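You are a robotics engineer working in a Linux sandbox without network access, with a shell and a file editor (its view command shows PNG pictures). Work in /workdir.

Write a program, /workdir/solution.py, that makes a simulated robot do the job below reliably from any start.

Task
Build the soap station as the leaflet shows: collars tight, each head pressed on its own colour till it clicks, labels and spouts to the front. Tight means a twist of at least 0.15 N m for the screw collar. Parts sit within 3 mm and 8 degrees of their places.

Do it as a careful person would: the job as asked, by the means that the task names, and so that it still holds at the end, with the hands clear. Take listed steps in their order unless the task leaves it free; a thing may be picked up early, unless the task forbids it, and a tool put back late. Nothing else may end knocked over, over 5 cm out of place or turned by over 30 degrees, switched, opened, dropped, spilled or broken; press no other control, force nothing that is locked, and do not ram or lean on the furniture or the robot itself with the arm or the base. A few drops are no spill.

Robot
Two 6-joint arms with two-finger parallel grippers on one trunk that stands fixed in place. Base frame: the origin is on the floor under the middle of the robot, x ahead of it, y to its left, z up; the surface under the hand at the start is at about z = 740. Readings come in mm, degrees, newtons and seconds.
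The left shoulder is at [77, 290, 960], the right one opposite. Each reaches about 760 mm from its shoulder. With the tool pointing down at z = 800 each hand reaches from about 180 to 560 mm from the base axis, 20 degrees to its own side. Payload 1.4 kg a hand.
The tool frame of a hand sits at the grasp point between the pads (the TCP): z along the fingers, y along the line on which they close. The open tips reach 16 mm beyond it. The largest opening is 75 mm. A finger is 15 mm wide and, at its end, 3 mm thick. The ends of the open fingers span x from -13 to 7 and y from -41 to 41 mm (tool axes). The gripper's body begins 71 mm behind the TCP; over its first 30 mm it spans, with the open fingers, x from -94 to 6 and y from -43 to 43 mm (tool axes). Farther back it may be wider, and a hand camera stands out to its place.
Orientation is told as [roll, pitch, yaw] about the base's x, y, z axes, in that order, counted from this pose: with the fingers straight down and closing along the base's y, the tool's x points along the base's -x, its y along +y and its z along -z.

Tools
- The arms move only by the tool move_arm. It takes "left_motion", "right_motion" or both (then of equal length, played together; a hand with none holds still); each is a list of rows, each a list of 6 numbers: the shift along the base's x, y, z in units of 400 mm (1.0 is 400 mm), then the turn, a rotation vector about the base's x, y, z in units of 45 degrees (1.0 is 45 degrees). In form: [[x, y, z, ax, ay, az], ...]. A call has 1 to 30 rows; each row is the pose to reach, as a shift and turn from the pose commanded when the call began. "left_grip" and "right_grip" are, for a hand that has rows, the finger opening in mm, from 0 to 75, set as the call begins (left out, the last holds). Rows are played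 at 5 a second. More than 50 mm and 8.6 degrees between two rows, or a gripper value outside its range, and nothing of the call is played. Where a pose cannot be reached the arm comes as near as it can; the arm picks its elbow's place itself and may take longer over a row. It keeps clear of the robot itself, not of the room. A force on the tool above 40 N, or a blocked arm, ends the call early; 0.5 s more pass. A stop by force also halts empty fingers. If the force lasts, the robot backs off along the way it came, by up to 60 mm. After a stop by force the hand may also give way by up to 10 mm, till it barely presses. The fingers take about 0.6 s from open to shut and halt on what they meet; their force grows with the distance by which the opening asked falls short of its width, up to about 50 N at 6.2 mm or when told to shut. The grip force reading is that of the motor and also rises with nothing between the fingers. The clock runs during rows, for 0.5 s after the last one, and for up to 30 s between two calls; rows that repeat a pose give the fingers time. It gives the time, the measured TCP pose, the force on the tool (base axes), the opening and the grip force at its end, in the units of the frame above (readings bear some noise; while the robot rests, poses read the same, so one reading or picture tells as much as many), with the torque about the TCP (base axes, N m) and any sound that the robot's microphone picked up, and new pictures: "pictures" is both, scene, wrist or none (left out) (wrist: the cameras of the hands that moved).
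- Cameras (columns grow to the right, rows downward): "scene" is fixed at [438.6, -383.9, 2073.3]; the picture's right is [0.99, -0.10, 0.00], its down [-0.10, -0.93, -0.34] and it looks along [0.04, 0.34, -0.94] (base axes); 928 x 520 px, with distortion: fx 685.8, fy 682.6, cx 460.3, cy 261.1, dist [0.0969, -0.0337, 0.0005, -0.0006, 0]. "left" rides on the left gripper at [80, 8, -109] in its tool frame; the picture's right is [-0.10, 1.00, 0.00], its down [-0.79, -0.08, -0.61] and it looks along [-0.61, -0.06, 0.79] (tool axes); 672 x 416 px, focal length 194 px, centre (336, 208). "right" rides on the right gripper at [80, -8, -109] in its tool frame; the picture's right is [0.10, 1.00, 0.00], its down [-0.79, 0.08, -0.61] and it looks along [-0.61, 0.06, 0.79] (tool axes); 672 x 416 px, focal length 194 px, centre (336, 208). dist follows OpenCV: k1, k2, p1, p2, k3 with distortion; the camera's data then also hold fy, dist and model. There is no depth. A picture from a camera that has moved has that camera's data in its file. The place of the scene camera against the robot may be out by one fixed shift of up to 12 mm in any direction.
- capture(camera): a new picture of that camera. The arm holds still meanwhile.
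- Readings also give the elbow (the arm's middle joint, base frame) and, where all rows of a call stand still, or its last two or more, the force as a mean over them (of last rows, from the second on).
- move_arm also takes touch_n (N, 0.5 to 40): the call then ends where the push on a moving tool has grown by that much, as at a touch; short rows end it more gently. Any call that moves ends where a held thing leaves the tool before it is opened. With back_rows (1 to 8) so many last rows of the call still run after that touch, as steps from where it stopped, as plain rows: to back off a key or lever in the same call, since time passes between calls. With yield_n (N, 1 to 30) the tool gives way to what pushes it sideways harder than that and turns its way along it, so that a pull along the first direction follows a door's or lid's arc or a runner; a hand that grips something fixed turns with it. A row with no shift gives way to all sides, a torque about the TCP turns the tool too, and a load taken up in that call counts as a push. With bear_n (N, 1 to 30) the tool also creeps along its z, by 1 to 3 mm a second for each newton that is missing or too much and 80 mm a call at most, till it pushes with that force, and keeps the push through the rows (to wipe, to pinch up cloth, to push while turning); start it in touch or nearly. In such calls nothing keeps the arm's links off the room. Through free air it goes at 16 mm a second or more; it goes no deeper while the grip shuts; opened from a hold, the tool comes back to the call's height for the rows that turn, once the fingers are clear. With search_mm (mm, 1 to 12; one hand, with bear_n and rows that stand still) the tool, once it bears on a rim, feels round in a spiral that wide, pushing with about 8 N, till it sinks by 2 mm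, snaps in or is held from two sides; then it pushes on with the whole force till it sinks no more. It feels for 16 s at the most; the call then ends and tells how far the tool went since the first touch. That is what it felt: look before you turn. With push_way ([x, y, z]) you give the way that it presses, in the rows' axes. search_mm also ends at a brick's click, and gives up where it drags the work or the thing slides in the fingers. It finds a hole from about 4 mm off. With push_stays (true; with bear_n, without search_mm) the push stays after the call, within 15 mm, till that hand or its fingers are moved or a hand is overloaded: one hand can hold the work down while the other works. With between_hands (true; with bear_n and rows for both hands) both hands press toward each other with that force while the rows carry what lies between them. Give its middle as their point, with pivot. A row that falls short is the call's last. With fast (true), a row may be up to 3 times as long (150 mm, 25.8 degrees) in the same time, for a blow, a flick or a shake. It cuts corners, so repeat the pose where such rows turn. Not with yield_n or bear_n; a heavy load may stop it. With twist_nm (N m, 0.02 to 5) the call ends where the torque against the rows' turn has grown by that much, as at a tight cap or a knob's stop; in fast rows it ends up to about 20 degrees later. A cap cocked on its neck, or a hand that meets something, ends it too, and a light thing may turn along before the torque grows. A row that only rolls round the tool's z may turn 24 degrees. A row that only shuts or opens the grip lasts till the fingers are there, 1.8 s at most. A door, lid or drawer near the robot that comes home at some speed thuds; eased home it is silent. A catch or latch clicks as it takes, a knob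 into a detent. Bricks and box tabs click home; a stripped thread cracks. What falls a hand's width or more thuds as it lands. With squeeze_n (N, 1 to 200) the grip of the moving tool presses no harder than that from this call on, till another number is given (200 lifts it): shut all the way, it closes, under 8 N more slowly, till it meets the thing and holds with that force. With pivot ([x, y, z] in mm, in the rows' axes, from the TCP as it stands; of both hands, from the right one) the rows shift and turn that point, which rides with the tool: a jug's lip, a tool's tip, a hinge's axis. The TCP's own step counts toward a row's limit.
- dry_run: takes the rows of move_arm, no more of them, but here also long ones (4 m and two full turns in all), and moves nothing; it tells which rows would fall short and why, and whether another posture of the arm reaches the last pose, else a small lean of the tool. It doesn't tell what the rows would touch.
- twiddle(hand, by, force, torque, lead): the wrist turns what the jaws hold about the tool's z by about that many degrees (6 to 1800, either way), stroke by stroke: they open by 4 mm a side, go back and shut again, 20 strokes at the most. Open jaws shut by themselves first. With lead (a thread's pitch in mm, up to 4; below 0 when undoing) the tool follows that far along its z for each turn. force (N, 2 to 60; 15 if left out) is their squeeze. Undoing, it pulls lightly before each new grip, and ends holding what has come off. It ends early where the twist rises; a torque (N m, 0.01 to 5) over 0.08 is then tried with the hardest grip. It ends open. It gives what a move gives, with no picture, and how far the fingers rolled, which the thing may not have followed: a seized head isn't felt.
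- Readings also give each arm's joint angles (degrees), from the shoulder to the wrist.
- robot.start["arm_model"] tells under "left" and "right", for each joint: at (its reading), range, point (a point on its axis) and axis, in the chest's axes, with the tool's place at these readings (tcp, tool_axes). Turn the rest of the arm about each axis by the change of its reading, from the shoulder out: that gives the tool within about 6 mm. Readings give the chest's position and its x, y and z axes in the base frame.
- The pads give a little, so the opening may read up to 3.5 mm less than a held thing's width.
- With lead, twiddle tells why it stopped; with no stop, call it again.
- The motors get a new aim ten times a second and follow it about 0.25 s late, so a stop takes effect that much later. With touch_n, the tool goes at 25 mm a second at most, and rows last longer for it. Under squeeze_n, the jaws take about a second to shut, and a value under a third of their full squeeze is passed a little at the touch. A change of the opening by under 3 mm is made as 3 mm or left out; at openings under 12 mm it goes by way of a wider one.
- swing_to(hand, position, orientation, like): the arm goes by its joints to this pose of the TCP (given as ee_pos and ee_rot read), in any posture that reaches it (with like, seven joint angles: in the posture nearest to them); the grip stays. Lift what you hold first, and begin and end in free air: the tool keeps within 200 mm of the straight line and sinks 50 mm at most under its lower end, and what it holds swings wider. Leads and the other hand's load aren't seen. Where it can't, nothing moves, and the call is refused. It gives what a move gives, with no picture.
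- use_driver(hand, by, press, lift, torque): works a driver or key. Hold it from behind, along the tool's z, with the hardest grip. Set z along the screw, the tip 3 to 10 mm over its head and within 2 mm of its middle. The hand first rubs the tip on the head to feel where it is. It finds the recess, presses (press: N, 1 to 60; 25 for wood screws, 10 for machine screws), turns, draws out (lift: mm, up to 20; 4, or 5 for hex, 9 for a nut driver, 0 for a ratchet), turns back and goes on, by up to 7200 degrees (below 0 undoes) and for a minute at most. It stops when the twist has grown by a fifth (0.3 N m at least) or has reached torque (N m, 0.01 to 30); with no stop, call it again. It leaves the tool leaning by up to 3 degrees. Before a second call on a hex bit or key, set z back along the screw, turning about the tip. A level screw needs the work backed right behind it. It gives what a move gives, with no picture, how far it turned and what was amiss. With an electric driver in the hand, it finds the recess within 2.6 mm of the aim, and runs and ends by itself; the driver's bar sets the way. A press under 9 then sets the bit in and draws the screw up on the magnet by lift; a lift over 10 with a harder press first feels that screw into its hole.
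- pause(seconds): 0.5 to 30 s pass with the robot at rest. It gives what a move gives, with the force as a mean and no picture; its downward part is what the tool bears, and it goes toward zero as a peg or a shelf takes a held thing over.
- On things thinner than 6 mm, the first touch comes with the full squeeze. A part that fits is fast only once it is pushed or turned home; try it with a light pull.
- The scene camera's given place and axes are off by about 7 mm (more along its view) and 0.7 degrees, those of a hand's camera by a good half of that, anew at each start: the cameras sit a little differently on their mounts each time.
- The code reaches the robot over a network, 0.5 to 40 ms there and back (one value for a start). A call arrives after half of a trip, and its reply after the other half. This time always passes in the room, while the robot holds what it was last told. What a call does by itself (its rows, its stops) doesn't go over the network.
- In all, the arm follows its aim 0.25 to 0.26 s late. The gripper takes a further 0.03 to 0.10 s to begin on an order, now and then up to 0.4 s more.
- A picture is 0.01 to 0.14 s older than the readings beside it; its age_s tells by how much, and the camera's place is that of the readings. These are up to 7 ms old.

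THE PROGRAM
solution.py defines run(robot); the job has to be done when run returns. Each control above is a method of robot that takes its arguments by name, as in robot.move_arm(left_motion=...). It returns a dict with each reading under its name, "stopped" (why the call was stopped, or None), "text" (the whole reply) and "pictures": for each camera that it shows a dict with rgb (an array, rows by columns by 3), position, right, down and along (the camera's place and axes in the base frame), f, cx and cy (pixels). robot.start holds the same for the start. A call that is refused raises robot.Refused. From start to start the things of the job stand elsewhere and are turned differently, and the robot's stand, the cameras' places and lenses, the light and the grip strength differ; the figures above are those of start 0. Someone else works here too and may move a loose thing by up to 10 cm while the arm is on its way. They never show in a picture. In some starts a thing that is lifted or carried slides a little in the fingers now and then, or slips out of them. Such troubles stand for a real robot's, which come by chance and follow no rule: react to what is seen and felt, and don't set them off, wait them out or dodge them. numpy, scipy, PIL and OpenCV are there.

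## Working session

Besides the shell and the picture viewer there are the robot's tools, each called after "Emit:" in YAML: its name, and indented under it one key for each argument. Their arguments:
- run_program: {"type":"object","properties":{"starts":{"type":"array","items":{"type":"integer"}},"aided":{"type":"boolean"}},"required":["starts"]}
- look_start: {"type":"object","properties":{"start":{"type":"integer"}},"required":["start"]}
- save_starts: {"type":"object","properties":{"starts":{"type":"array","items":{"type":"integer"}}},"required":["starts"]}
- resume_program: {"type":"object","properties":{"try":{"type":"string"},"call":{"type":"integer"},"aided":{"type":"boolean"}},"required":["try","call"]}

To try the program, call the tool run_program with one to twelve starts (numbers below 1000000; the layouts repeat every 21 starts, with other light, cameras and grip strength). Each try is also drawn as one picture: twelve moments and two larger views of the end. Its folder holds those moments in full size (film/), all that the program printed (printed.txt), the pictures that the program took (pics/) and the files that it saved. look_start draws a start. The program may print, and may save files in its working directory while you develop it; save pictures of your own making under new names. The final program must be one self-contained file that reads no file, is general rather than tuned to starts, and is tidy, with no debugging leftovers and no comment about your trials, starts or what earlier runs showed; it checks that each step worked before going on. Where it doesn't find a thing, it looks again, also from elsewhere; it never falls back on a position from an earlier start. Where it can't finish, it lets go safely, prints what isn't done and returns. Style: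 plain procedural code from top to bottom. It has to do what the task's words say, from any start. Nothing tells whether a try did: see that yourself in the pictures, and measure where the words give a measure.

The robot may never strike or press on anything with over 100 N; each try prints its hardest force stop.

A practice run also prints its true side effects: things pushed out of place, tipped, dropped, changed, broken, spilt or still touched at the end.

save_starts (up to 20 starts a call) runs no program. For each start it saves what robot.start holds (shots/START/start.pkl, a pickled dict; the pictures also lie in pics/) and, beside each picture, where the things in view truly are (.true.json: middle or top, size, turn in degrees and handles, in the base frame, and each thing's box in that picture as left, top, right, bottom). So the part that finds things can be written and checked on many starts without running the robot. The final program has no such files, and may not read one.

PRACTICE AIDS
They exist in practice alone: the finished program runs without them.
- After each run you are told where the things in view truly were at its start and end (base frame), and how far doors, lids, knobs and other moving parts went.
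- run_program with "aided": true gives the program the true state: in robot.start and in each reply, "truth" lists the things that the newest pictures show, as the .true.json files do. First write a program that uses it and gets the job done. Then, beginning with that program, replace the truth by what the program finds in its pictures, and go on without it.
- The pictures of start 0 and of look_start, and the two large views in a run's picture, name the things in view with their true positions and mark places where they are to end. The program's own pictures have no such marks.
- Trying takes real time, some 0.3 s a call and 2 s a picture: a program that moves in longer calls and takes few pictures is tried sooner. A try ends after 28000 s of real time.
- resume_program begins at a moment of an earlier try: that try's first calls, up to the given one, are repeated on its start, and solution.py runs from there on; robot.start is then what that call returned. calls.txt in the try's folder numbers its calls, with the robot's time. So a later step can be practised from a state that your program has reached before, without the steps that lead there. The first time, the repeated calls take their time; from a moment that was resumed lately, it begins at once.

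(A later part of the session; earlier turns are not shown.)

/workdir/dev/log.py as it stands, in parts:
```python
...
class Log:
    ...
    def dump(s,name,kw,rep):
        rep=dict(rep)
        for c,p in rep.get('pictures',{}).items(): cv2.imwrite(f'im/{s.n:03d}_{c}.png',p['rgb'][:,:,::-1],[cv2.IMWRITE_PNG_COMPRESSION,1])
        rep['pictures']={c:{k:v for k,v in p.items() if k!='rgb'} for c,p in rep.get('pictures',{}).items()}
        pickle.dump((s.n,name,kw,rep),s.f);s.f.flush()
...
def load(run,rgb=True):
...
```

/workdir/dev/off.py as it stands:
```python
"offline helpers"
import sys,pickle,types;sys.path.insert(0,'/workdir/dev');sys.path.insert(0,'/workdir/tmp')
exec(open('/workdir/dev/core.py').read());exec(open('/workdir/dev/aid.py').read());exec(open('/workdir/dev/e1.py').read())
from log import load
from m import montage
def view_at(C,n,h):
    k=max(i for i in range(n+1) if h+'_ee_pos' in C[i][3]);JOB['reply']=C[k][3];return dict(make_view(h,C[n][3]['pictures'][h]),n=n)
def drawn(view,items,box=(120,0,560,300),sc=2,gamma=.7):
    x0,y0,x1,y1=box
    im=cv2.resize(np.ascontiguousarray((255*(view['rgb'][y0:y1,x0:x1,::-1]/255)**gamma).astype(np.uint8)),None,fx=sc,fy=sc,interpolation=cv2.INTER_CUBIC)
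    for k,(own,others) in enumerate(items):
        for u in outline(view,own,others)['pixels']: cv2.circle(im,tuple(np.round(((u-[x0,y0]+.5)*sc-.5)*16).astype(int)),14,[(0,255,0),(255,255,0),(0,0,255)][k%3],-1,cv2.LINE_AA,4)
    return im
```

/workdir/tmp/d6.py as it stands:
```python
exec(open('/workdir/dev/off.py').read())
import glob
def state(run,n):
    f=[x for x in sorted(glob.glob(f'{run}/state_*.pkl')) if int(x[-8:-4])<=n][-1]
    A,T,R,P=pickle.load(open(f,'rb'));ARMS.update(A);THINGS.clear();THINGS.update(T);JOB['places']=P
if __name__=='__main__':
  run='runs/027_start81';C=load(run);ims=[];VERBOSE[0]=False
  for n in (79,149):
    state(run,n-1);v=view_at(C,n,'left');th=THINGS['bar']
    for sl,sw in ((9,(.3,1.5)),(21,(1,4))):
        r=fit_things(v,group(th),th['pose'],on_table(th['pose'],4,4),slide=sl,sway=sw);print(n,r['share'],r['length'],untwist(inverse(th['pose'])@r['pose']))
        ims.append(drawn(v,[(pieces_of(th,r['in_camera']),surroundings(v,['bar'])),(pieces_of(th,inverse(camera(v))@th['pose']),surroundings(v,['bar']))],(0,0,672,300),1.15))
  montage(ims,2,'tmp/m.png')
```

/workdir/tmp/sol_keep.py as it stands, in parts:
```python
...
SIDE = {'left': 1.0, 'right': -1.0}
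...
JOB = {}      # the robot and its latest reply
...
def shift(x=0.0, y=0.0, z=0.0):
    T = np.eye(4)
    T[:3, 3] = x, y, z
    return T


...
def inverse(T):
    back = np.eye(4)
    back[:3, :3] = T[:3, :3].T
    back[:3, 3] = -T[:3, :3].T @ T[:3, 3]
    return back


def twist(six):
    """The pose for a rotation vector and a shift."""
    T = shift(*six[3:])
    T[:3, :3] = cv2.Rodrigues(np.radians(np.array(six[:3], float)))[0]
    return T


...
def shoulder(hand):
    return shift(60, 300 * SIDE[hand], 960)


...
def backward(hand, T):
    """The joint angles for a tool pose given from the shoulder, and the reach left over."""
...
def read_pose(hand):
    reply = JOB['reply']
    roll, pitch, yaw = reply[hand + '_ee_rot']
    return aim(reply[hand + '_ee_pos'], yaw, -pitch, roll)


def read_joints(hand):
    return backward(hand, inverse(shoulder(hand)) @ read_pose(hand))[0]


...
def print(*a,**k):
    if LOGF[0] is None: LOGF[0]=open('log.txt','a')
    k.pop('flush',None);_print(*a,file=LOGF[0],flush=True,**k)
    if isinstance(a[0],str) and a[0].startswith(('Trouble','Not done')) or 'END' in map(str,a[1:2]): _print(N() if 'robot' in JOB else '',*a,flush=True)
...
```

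View /workdir/tmp/m.png

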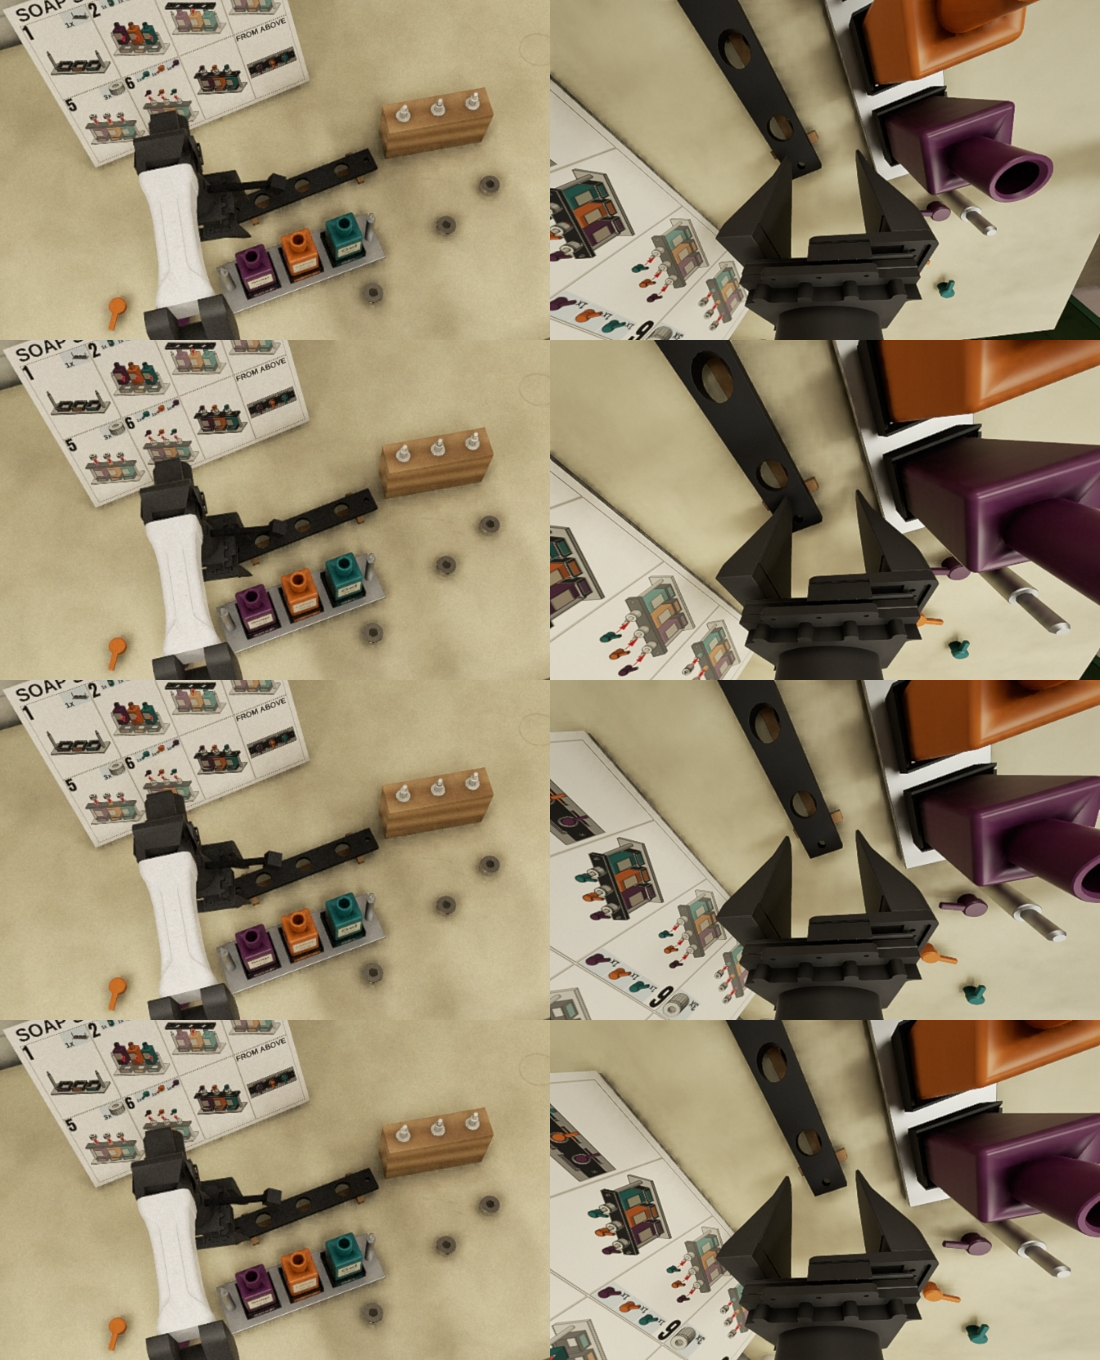

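```bash
cd /workdir && cat > tmp/jt.py <<'E'
exec(open('/workdir/tmp/d6.py').read().split("if __name__")[0])
rows=[]
for run in sorted(glob.glob('runs/03[0123]_*')):
    C=load(run,rgb=False);cmd={}
    JOB['reply']=C[0][3]
    for h in SIDE: cmd[h]=read_pose(h)
    for c in C[1:]:
        r=c[3]
        for h in SIDE:
            k=h+'_motion'
            if c[1]=='move_arm' and k in c[2]:
                T0=cmd[h];qs=[backward(h,inverse(shoulder(h))@T0)[0]]
                for row in c[2][k]:
                    T=shift(*(T0[:3,3]+np.array(row[:3])*400))@twist(np.r_[np.array(row[3:])*45,0,0,0])@shift(*-T0[:3,3])@T0
                    qs.append(backward(h,inverse(shoulder(h))@T)[0])
                JOB['reply']=r;cmd[h]=read_pose(h) if r['stopped'] or 'out of reach' in r['text'] else T
                rows.append(dict(run=run[5:],n=c[0],h=h,qs=np.array(qs),q=read_joints(h),F=r[h+'_contact_force'],M=r[h+'_torque'],st=r['stopped']))
pickle.dump(rows,open('tmp/jt.pkl','wb'))
free=[x for x in rows if len(x['qs'])>5 or (x['run'],x['n'])==('032_start111',331)]
free.sort(key=lambda x:-abs(x['q'][2]-x['qs'][-1][2]))
for x in free[:22]: print(x['run'],x['n'],x['h'][0],'cmd',x['qs'][-1][1:5],'off',(x['q']-x['qs'][-1])[1:4],'elbow path',x['qs'][-5:,2],'min',round(x['qs'][:,2].min()),'M',round(np.linalg.norm(x['M']),2))
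E
python tmp/jt.py
```

```text
030_start94 151 l cmd [55.2 49.1 61.3 72.4] off [-24.8  39.8 -21. ] elbow path [70.8 65.9 60.1 53.2 49.1] min 49 M 0.09
033_start138 91 l cmd [ 70.4  15.3 100.9  98.4] off [ -7.5  20.9 -13.5] elbow path [37.2 32.5 26.8 20.5 15.3] min 15 M 0.04
032_start117 82 l cmd [ 71.5  13.8 103.5 102. ] off [ -4.3  20.6 -16.2] elbow path [26.3 13.8 13.8 13.8 13.8] min 14 M 0.05
033_start138 710 r cmd [ 47.7  63.5  47.2 121.5] off [-10.4  19.7 -23.7] elbow path [82.1 78.8 74.7 69.7 63.5] min 63 M 0.21
032_start111 687 l cmd [ 44.4  64.1  50.7 101. ] off [  5.2 -10.3  13.1] elbow path [56.8 59.  61.  62.7 64.1] min 51 M 0.05
031_start107 72 l cmd [ 65.6  13.8  79.3 112. ] off [-4.5  9.  -4.7] elbow path [39.7 34.3 27.9 20.6 13.8] min 14 M 0.06
033_start135 855 l cmd [ 64.5  17.8  91.1 117.1] off [-3.7  7.2 -3.9] elbow path [35.7 31.4 26.3 21.  17.8] min 18 M 0.02
032_start106 698 r cmd [ 48.4  58.   63.2 106.5] off [ -3.8   6.7 -10.2] elbow path [64.9 63.5 62.  60.1 58. ] min 58 M 0.04
031_start108 596 r cmd [38.6 76.8 65.5 90.5] off [ 3.7 -6.5  2.8] elbow path [70.7 72.  73.5 75.1 76.8] min 69 M 0.2
032_start111 331 l cmd [59.2 35.2 82.8 90.4] off [ 3.3 -6.5 -2.8] elbow path [65.3 58.2 52.2 44.9 35.2] min 35 M 0.88
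033_start137 684 r cmd [44.7 65.1 64.1 87.6] off [ 3.1 -5.9  2.5] elbow path [57.7 59.3 61.1 63.  65.1] min 55 M 0.09
033_start135 646 r cmd [33.6 84.5 61.  88.8] off [ 3.3 -5.7  2.5] elbow path [79.5 80.6 81.8 83.1 84.5] min 78 M 0.06
030_start84 514 r cmd [38.3 77.1 63.  88.5] off [ 3.1 -5.7  2.8] elbow path [71.3 72.5 73.9 75.5 77.1] min 69 M 0.03
031_start112 477 l cmd [40.8 73.3 64.5 89.7] off [ 2.8 -5.7  2.8] elbow path [67.1 68.4 69.9 71.5 73.3] min 65 M 0.02
031_start119 377 l cmd [32.  86.9 58.3 91.4] off [ 3.3 -5.7  2.5] elbow path [82.  83.  84.2 85.5 86.9] min 80 M 0.06
033_start142 709 r cmd [37.7 78.3 65.7 92. ] off [ 3.  -5.6  2.8] elbow path [72.7 73.9 75.3 76.7 78.3] min 71 M 0.09
032_start111 762 l cmd [33.2 84.6 58.6 89.8] off [ 2.8 -5.1  2.2] elbow path [79.5 80.6 81.8 83.1 84.6] min 78 M 0.04
033_start135 730 r cmd [39.4 74.9 64.6 88.9] off [ 2.7 -5.1  2.1] elbow path [69.  70.3 71.7 73.2 74.9] min 67 M 0.04
031_start112 596 r cmd [ 45.   47.3  67.5 100.1] off [ 2.4 -4.9  2.6] elbow path [62.5 58.8 54.7 49.9 47.3] min 47 M 0.06
032_start111 427 l cmd [48.5 51.9 74.4 90. ] off [ 2.9 -4.8  3.2] elbow path [38.6 43.  47.6 50.8 51.9] min 37 M 0.04
033_start146 130 l cmd [ 70.   13.8  81.9 116.3] off [-2.3  4.5 -2.4] elbow path [34.2 29.6 24.2 18.  13.8] min 14 M 0.04
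033_start142 540 r cmd [30.4 90.6 60.6 92.4] off [ 2.4 -4.3  1.4] elbow path [85.9 86.9 88.  89.2 90.6] min 84 M 0.06
```

```bash
cd /workdir && wc -l src/*.py && cat src/10_poses.py src/50_motion.py
```

```text
  188 src/10_poses.py
  197 src/20_shapes.py
  263 src/30_fit.py
  198 src/40_find.py
  312 src/50_motion.py
  146 src/55_survey.py
  200 src/60_plan.py
  447 src/70_job.py
 1951 total
"""Build the soap station: bottles, locking bar, pump inserts, collars, pump heads.

Lengths are in mm and angles in degrees; a pose is a 4x4 matrix. Things are found by laying
models of their shapes on the hand cameras' pictures. The holder also serves as the gauge by
which the arms' readings are corrected.
"""
import itertools
import math

import cv2
import numpy as np
from scipy import ndimage
from scipy.interpolate import interp1d
from scipy.linalg import block_diag
from scipy.optimize import least_squares
from scipy.spatial import ConvexHull
from scipy.spatial.transform import Rotation

TABLE = 740.0
SIDE = {'left': 1.0, 'right': -1.0}
COLOURS = ('purple', 'orange', 'teal')

JOB = {}      # the robot and its latest reply
ARMS = {}     # for each hand: its errors, its camera's mount, its command, what it holds
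THINGS = {}   # for each thing that has been found: its kind, shape and pose


class Trouble(Exception):
    """A step did not work; it may be tried again."""


class Stuck(Exception):
    """The job can't be finished."""


# ---------------------------------------------------------------- poses

DOWN = np.diag([-1.0, 1.0, -1.0, 1.0])


def shift(x=0.0, y=0.0, z=0.0):
    T = np.eye(4)
    T[:3, 3] = x, y, z
    return T


def turn(axis, angle):
    i, j = {'x': (1, 2), 'y': (2, 0), 'z': (0, 1)}[axis]
    c, s = math.cos(math.radians(angle)), math.sin(math.radians(angle))
    T = np.eye(4)
    T[i, i], T[i, j], T[j, i], T[j, j] = c, -s, s, c
    return T


def inverse(T):
    back = np.eye(4)
    back[:3, :3] = T[:3, :3].T
    back[:3, 3] = -T[:3, :3].T @ T[:3, 3]
    return back


def twist(six):
    """The pose for a rotation vector and a shift."""
    T = shift(*six[3:])
    T[:3, :3] = cv2.Rodrigues(np.radians(np.array(six[:3], float)))[0]
    return T


def untwist(T):
    return np.r_[Rotation.from_matrix(T[:3, :3]).as_rotvec(degrees=True), T[:3, 3]]


def moved(T, points):
    return np.asarray(points, float) @ T[:3, :3].T + T[:3, 3]


def wrapped(angle, period=360.0):
    return (angle + period / 2) % period - period / 2


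def heading(T):
    return math.degrees(math.atan2(T[1, 0], T[0, 0]))


def slant(T):
    """How far a pose's z is from upright."""
    return math.degrees(math.acos(np.clip(T[2, 2], -1, 1)))


def upright(T, z):
    return shift(T[0, 3], T[1, 3], z) @ turn('z', heading(T))


def raised(T, by):
    return shift(z=by) @ T


def apart(A, B):
    return float(np.linalg.norm(A[:3, 3] - B[:3, 3]))


def aim(point, yaw, lean=0.0, tilt=0.0):
    """A tool pose. Lean tips the fingers away from the camera, tilt along their closing line."""
    return shift(*point) @ turn('z', yaw) @ turn('y', -lean) @ turn('x', tilt) @ DOWN


def spread(sigmas, frame=np.eye(4)):
    """The covariance of a small twist, given its deviations in a frame with this pose."""
    R, (x, y, z) = frame[:3, :3], frame[:3, 3]
    lever = np.radians(np.array([[0, -z, y], [z, 0, -x], [-y, x, 0]]))
    carry = np.block([[R, np.zeros((3, 3))], [lever @ R, R]])
    return carry @ np.diag(np.square(sigmas)) @ carry.T


# ---------------------------------------------------------------- the arms' geometry

JOINTS_LOW = np.array([-148, -88, 14, -88, 2, -118.0])
JOINTS_HIGH = np.array([173, 118, 175, 88, 178, 118.0])
UPPER_ARM, FOREARM = 264.0, math.hypot(245, 60)


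def shoulder(hand):
    return shift(60, 300 * SIDE[hand], 960)


def forward(hand, q):
    """The tool's pose, from the shoulder, for six joint angles."""
    s = SIDE[hand]
    return (turn('z', -s * q[0]) @ shift(20) @ turn('y', q[1]) @ shift(z=UPPER_ARM) @ turn('y', q[2] - 90)
            @ shift(245, 0, 60) @ turn('y', q[3]) @ shift(74) @ turn('z', s * (q[4] - 90))
            @ turn('x', -s * q[5]) @ shift(166.3, 0, -44) @ turn('y', 90))


def backward(hand, T):
    """The joint angles for a tool pose given from the shoulder, and the reach left over."""
    s = SIDE[hand]
    wrist = T[:3, 3] - T[:3, :3] @ (44, 0, 166.3)
    azimuth = math.degrees(math.atan2(wrist[1], wrist[0]))
    local = turn('z', -azimuth) @ T
    yaw = math.degrees(math.asin(max(-1.0, min(1.0, local[1, 2]))))
    pitch = math.atan2(-local[2, 2], local[0, 2])
    out = math.hypot(wrist[0], wrist[1]) - 20 - 74 * math.cos(pitch)
    up = wrist[2] + 74 * math.sin(pitch)
    span = math.hypot(out, up)
    bend = math.acos(max(-1.0, min(1.0, (span ** 2 - UPPER_ARM ** 2 - FOREARM ** 2) / (2 * UPPER_ARM * FOREARM))))
    lift = math.atan2(out, up) - math.atan2(FOREARM * math.sin(bend), UPPER_ARM + FOREARM * math.cos(bend))
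    lift, elbow, pitch = map(math.degrees, (lift, bend + math.atan2(60, 245), pitch))
    rest = turn('z', -yaw) @ turn('y', -pitch) @ local
    roll = math.degrees(math.atan2(rest[2, 1], rest[1, 1]))
    q = np.array([-s * azimuth, lift, elbow, pitch - lift - elbow + 90, 90 + s * yaw, -s * roll])
    return q, UPPER_ARM + FOREARM - span


def true_pose(hand, q, errors):
    """Where the tool truly is. The errors are those of the joints, the shoulder and the tool."""
    return shoulder(hand) @ twist(errors[6:12]) @ forward(hand, q + errors[:6]) @ twist(errors[12:])


def set_errors(hand, errors):
    ARMS[hand].update(errors=errors, from_room=inverse(shoulder(hand) @ twist(errors[6:12])),
                      from_tool=inverse(twist(errors[12:])))


def joints_for(hand, T):
    """The joint readings at which the tool truly has this pose, and the reach left over."""
    arm = ARMS[hand]
    q, spare = backward(hand, arm['from_room'] @ T @ arm['from_tool'])
    return q - arm['errors'][:6], spare


def leeway(hand, T):
    """How well a pose is within the arm's range: the least margin, in mm or degrees."""
    q, spare = joints_for(hand, T)
    return min(spare, (q - JOINTS_LOW).min(), (JOINTS_HIGH - q).min())


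def read_pose(hand):
    reply = JOB['reply']
    roll, pitch, yaw = reply[hand + '_ee_rot']
    return aim(reply[hand + '_ee_pos'], yaw, -pitch, roll)


def read_joints(hand):
    return backward(hand, inverse(shoulder(hand)) @ read_pose(hand))[0]


def tool(hand):
    return true_pose(hand, read_joints(hand), ARMS[hand]['errors'])
# ---------------------------------------------------------------- keeping clear

def hand_points(hand, opening):
    return np.vstack([PALM_SKINS[hand]] + [FINGER_SKINS[side] + (0, side * opening / 2, 0) for side in (-1, 1)])


def gap_to(points, pose, bulk):
    """The least distance from points to a bulk at this pose; below zero they are inside."""
    local = moved(inverse(pose), points)
    least = np.inf
    for x, y, length, width, radius, bottom, top in bulk:
        u, v = np.abs(local[:, 0] - x) - length + radius, np.abs(local[:, 1] - y) - width + radius
        level = np.hypot(np.maximum(u, 0), np.maximum(v, 0)) + np.minimum(np.maximum(u, v), 0) - radius
        height = np.maximum(bottom - local[:, 2], local[:, 2] - top)
        outside = np.hypot(np.maximum(level, 0), np.maximum(height, 0))
        least = min(least, (outside + np.minimum(np.maximum(level, height), 0)).min())
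    return least


def clearance(points, without=()):
    """The least distance from points in the room to the things; 40 at the most."""
    low, high, least = points.min(0), points.max(0), 40.0
    for name, thing in THINGS.items():
        if name not in without and thing['hand'] is None and thing['pose'] is not None:
            place = thing['pose'][:3, 3]
            if math.hypot(*np.maximum(np.maximum(low - place, place - high), 0)) < thing['size'] + least:
                least = min(least, gap_to(points, thing['pose'], BULK[thing['kind']]))
    return least


def as_polar(hand, T):
    """A tool pose as azimuth and distance from the shoulder, height, yaw from the azimuth, lean and tilt."""
    x, y = T[:2, 3] - shoulder(hand)[:2, 3]
    azimuth, R = math.degrees(math.atan2(y, x)), T @ DOWN
    return np.array([azimuth, math.hypot(x, y), T[2, 3], wrapped(heading(R) - azimuth),
                     math.degrees(math.asin(np.clip(R[2, 0], -1, 1))), math.degrees(math.atan2(R[2, 1], R[2, 2]))])


def from_polar(hand, polar):
    azimuth, distance, z, yaw, lean, tilt = polar
    x, y = moved(shoulder(hand) @ turn('z', azimuth), (distance, 0, 0))[:2]
    return aim((x, y, z), azimuth + yaw, lean, tilt)


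def polar_line(hand, a, b):
    """Poses from a to b, both polar, about 20 mm or 4 degrees apart."""
    change = b - a
    length = np.linalg.norm([math.radians(change[0]) * max(a[1], b[1]), change[1], change[2]])
    count = max(1, math.ceil(max(length / 20, np.abs([change[0] + change[3], *change[4:]]).sum() / 4)))
    return [from_polar(hand, a + change * (i + 1) / count) for i in range(count)]


def route(hand, start, goal, opening, load=None, level=False):
    """Poses that lead from start to goal within reach and clear of everything, or None.

    The load is points on what the hand holds; with level, it is not tipped on the way.
    Where it can, the way leads high, above anything that may have been put on the table unseen.
    """
    points = hand_points(hand, opening) if load is None else np.vstack([hand_points(hand, opening), load])

    def room(T):
        """The clearance at a pose, and the height above the table."""
        there = moved(T, points)
        return min(clearance(there), there[:, 2].min() - TABLE), there[:, 2].min() - TABLE

    def passable(T, high):
        wanted = min(18, *(gap - 1.5 + 0.15 * max(0, apart(T, end) - 20) for end, gap, _ in ends))
        floor = min(130 * high, *(low - 2 + max(0, math.dist(T[:2, 3], end[:2, 3]) - 15) for end, _, low in ends))
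        return leeway(hand, T) > least_leeway and np.greater(room(T), (wanted, floor)).all()

    def free(p, q, high=False):
        poses = polar_line(hand, p, q)
        return all(passable(T, high) for T in poses[::-4] + poses)

    def over(high):
        """A way up, across and down again."""
        for height, distance in itertools.product(np.arange(min(a[2], b[2]), 1060, 30), (800, 560, 450)):
            way = [a] + [np.r_[end[0], min(end[1], distance), max(end[2], height), end[3:]] for end in (a, b)] + [b]
            if all(free(way[i], way[i + 1], high) for i in (1, 0, 2)):
                return way
        return None

    def grow(tree, target):
        """Add a branch towards the target to a list of (polar pose, way to it)."""
        node, way = min(tree, key=lambda item: np.linalg.norm((item[0] - target) * weights))
        share = min(1.0, 120 / (np.linalg.norm((target - node) * weights) + 1e-6))
        new = node + (target - node) * share
        if free(node, new):
            tree.append((new, way + [new]))
            return share == 1 or grow(tree, target)
        return False

    def roundabout():
        """A way found by growing trees from both ends until they meet."""
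        low = np.r_[min(a[0], b[0]) - 35, 200, 800, -140, np.minimum(a, b)[4:] - (0 if level else 20, 0)]
        top = np.r_[max(a[0], b[0]) + 35, 680, 1090, 140, np.maximum(a, b)[4:] + (0 if level else 25, 0)]
        trees, chance = ([(a, [a])], [(b, [b])]), np.random.default_rng(0)
        for attempt in range(700):
            this, other = trees[attempt % 2], trees[1 - attempt % 2]
            size = len(this)
            target = chance.uniform(low, top)
            if attempt % 3 == 0:
                target = this[0][0] + (target - this[0][0]) * chance.random(6) / 2
            grow(this, np.minimum(target, (np.inf,) * 4 + (86, np.inf)))
            if len(this) > size and grow(other, this[-1][0]):
                return trees[0][-1][1] + trees[1][-1][1][-2::-1]
        return None

    ends = [(start, *room(start)), (goal, *room(goal))]
    least_leeway = min(2, leeway(hand, start) - 1, leeway(hand, goal) - 1)
    a, b, weights = as_polar(hand, start), as_polar(hand, goal), np.array([7, 1, 1, 2, 3.5, 3.5])
    high_way = [a, b] if free(a, b, True) else over(True)
    way = high_way or over(False) or roundabout()
    if way is None:
        return None
    poses, at = [], 0
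    while at < len(way) - 1:
        to = next(i for i in range(len(way) - 1, at, -1) if i == at + 1 or free(way[at], way[i], bool(high_way)))
        poses, at = poses + polar_line(hand, way[at], way[to]), to
    return poses


# ---------------------------------------------------------------- moving

PARKING = (30, 260, 1000, 0, 0)
WRIST_STIFFNESS = 240.0   # N mm for each degree


def as_row(start, T):
    return np.r_[(T[:3, 3] - start[:3, 3]) / 400, untwist(T @ inverse(start))[:3] / 45]


def command_for(hand, T):
    """The pose to command so that the tool truly comes to this one."""
    command = shoulder(hand) @ forward(hand, joints_for(hand, T)[0])
    trim = ARMS[hand]['trim']
    return shift(*command[:3, 3]) @ twist(trim) @ shift(*-command[:3, 3]) @ command


def play(hand, poses, grip=None, rest=0, **options):
    """Move the tool through these poses, then rest for some rows."""
    commands = [command_for(hand, T) for T in poses]
    if grip is not None:
        options[hand + '_grip'], ARMS[hand]['shut'] = float(grip), grip == 0
    return send(hand, commands + (commands[-1:] or [ARMS[hand]['command']]) * rest, **options)


def in_steps(commands):
    """The poses after the first, with more between them where a step is too long for one row."""
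    steps = []
    for before, command in zip(commands, commands[1:]):
        row = as_row(before, command)
        count = max(1, math.ceil(max(np.linalg.norm(row[:3]) * 400 / 45, np.linalg.norm(row[3:]) * 45 / 8.2)))
        steps += [shift(*(before[:3, 3] + row[:3] * 400 * share)) @ twist(np.r_[row[3:] * 45 * share, 0, 0, 0])
                  @ shift(*-before[:3, 3]) @ before for share in np.arange(1, count + 1) / count]
    return steps


def dropped(hand):
    """Note that a hand no longer holds its thing, and give the trouble to raise."""
    thing = THINGS[ARMS[hand]['held']]
    thing.update(hand=None, base=None, seat=None, pose=None, last=tool(hand))
    ARMS[hand].update(held=None, grasp=None)
    return Trouble(f"the {thing['name']} slipped out of the fingers")


def send(hand, commands, may_stop=False, **options):
    """Give the arm rows for these commanded poses. Gives why it stopped, if it may, or None."""
    arm = ARMS[hand]
    while commands:
        commands = in_steps([arm['command']] + commands)
        rows = [as_row(arm['command'], command) for command in commands[:30]]
        rows = list(itertools.takewhile(lambda row: np.linalg.norm(row[3:]) < 3.7, rows))
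        try:
            reply = JOB['reply'] = JOB['robot'].move_arm(**{hand + '_motion': [row.tolist() for row in rows]}, **options)
        except JOB['robot'].Refused as refusal:
            raise Trouble(f'a move of the {hand} hand was refused: {refusal}') from None
        arm['command'], commands = commands[len(rows) - 1], commands[len(rows):]
        if reply['stopped'] or 'out of reach' in reply['text']:
            arm['command'], arm['trim'] = read_pose(hand), np.zeros(6)
        if arm['held'] and 'left the tool' in str(reply['stopped']):
            raise dropped(hand)
        if reply['stopped'] and not may_stop:
            raise Trouble(f"the {hand} hand was stopped: {reply['stopped']}")
        if reply['stopped']:
            return reply['stopped']
    return None


def meets_body(hand, poses):
    """Ask the robot whether its own body is in the way of these poses, which lead on from where the tool is."""
    some = poses[::-math.ceil(len(poses) / 30)][::-1]
    rows = [as_row(ARMS[hand]['command'], command_for(hand, T)).tolist() for T in some]
    try:
        return "robot's body" in JOB['robot'].dry_run(**{hand + '_motion': rows})['text']
    except JOB['robot'].Refused:
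        return False


def glide(hand, T, speed=12.0, **options):
    """Move straight to a pose, gently at both ends, at about this many mm a row."""
    arm = ARMS[hand]
    start = true_pose(hand, backward(hand, inverse(shoulder(hand)) @ arm['command'])[0], arm['errors'])
    start = shift(*start[:3, 3]) @ inverse(twist(arm['trim'])) @ shift(*-start[:3, 3]) @ start
    change = untwist(inverse(start) @ T)
    bend = np.abs(joints_for(hand, T)[0] - joints_for(hand, start)[0]).max()
    count = 3 + int(max(np.linalg.norm(change[3:]), 3 * np.linalg.norm(change[:3]), 2.5 * bend) / speed)
    return play(hand, [start @ twist(change * (1 - math.cos(math.pi * (i + 1) / count)) / 2) for i in range(count)], **options)


def shortfall(hand, T):
    """The turn and shift, in the room's axes, that the tool lacks to this pose."""
    row = as_row(tool(hand), T)
    return np.r_[row[3:] * 45, row[:3] * 400]


def nudge(hand, T, **options):
    """A short, gentle move."""
    before = ARMS[hand]['command']
    change = untwist(inverse(before) @ command_for(hand, T))
    return send(hand, [before @ twist(change * share) for share in (0.15, 0.5, 0.85, 1)], **options)


def steer(hand, T):
    """Make up for what the soft joints fall short of this pose, in the moves to come."""
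    limit = np.repeat((3.0, 12.0), 3)
    ARMS[hand]['trim'] = np.clip(ARMS[hand]['trim'] + shortfall(hand, T) * (0.3, 0.3, 0.3, 0.5, 0.5, 0.3), -limit, limit)


def braced(hand, T, push):
    """The pose to aim at so that the soft wrist gives way to this one when the tool pushes down."""
    q = joints_for(hand, T)[0]
    levers = np.array([(forward(hand, q + step) - forward(hand, q))[2, 3] for step in np.eye(6)[3:]]) / math.radians(1)
    return true_pose(hand, q - np.r_[0, 0, 0, push * levers / WRIST_STIFFNESS], ARMS[hand]['errors'])


def descend(hand, T, start=12):
    """Come down to this pose in short, even steps, steering on the way, so that friction keeps its direction."""
    glide(hand, raised(T, start + 3), 8)
    nudge(hand, raised(T, start))
    for height in range(start, 0, -3):
        steer(hand, raised(T, height))
        nudge(hand, raised(T, height - 3))


def load_points(hand):
    """Points on what the hand holds, in the tool's axes."""
    arm = ARMS[hand]
    return moved(inverse(arm['grasp']), THINGS[arm['held']]['skin']) if arm['held'] else None


def post(hand, azimuth, distance, z, yaw, lean):
    """A pose given for the left hand, or its mirror image for the right one."""
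    return from_polar(hand, (azimuth * SIDE[hand], distance, z, yaw * SIDE[hand], lean, 0))


def paced(hand, poses):
    """One pose for each row along a line of close poses, such that no joint turns fast and both ends are gentle."""
    joints = np.array([joints_for(hand, T)[0] for T in poses])
    due = np.r_[0, np.cumsum(np.maximum(np.abs(np.diff(joints, axis=0)).max(1) / 8, 0.5))]
    rows = np.arange(int(due[-1]) + 4)
    gone = np.cumsum(np.minimum(1, np.minimum((rows + 1) / 2, (len(rows) - rows) / 5)))
    return [true_pose(hand, q, ARMS[hand]['errors']) for q in interp1d(due, joints, axis=0)(gone / gone[-1] * due[-1])]


def travel(hand, goal, grip=None, alone=True):
    """Go to a pose round whatever is in the way, with the other hand parked."""
    if alone:
        park('left' if hand == 'right' else 'right')
    arm = ARMS[hand]
    opening = max(JOB['reply'][hand + '_opening'], grip or 0)
    level = bool(arm['held']) and THINGS[arm['held']]['kind'] in ('bottle', 'bar')
    poses = route(hand, tool(hand), goal, opening, load_points(hand), level)
    if poses is None:
        raise Trouble(f'the {hand} hand has no free way')
    arm['trim'] = np.zeros(6)
    stopped = play(hand, paced(hand, [tool(hand)] + poses), grip, may_stop=True)
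    if apart(tool(hand), goal) > (15 if stopped else 30):
        raise Trouble(f'the {hand} hand does not get to its place')


def park(hand):
    if apart(tool(hand), post(hand, *PARKING)) > 40:
        travel(hand, post(hand, *PARKING), alone=False)


def look(hand):
    """A view from a hand's camera, once the arm has stopped swinging."""
    for _ in range(5):
        before, JOB['reply'] = read_pose(hand), JOB['robot'].pause(seconds=0.5)
        if apart(before, read_pose(hand)) < 1.2:
            break
    return make_view(hand, JOB['robot'].capture(camera=hand)['pictures'][hand])


def in_sight(hand, T, point):
    """Whether a point is within the camera's picture with the tool at this pose."""
    view = make_view(hand, JOB['robot'].start['pictures'][hand])
    return in_picture(view, moved(inverse(T @ ARMS[hand]['mount']), point))


def begin(robot):
    JOB.update(robot=robot, reply=robot.start)
    THINGS.clear()
    add_thing('stand', 'stand', np.eye(4))
    for hand in SIDE:
        picture = robot.start['pictures'][hand]
        eye = shift(*picture['position'])
        eye[:3, :3] = Rotation.from_matrix(np.array([picture['right'], picture['down'], picture['along']]).T).as_matrix()
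        ARMS[hand] = dict(mount=inverse(read_pose(hand)) @ eye, command=read_pose(hand), trim=np.zeros(6),
                          held=None, grasp=None, shut=False)
        set_errors(hand, np.zeros(18))
```

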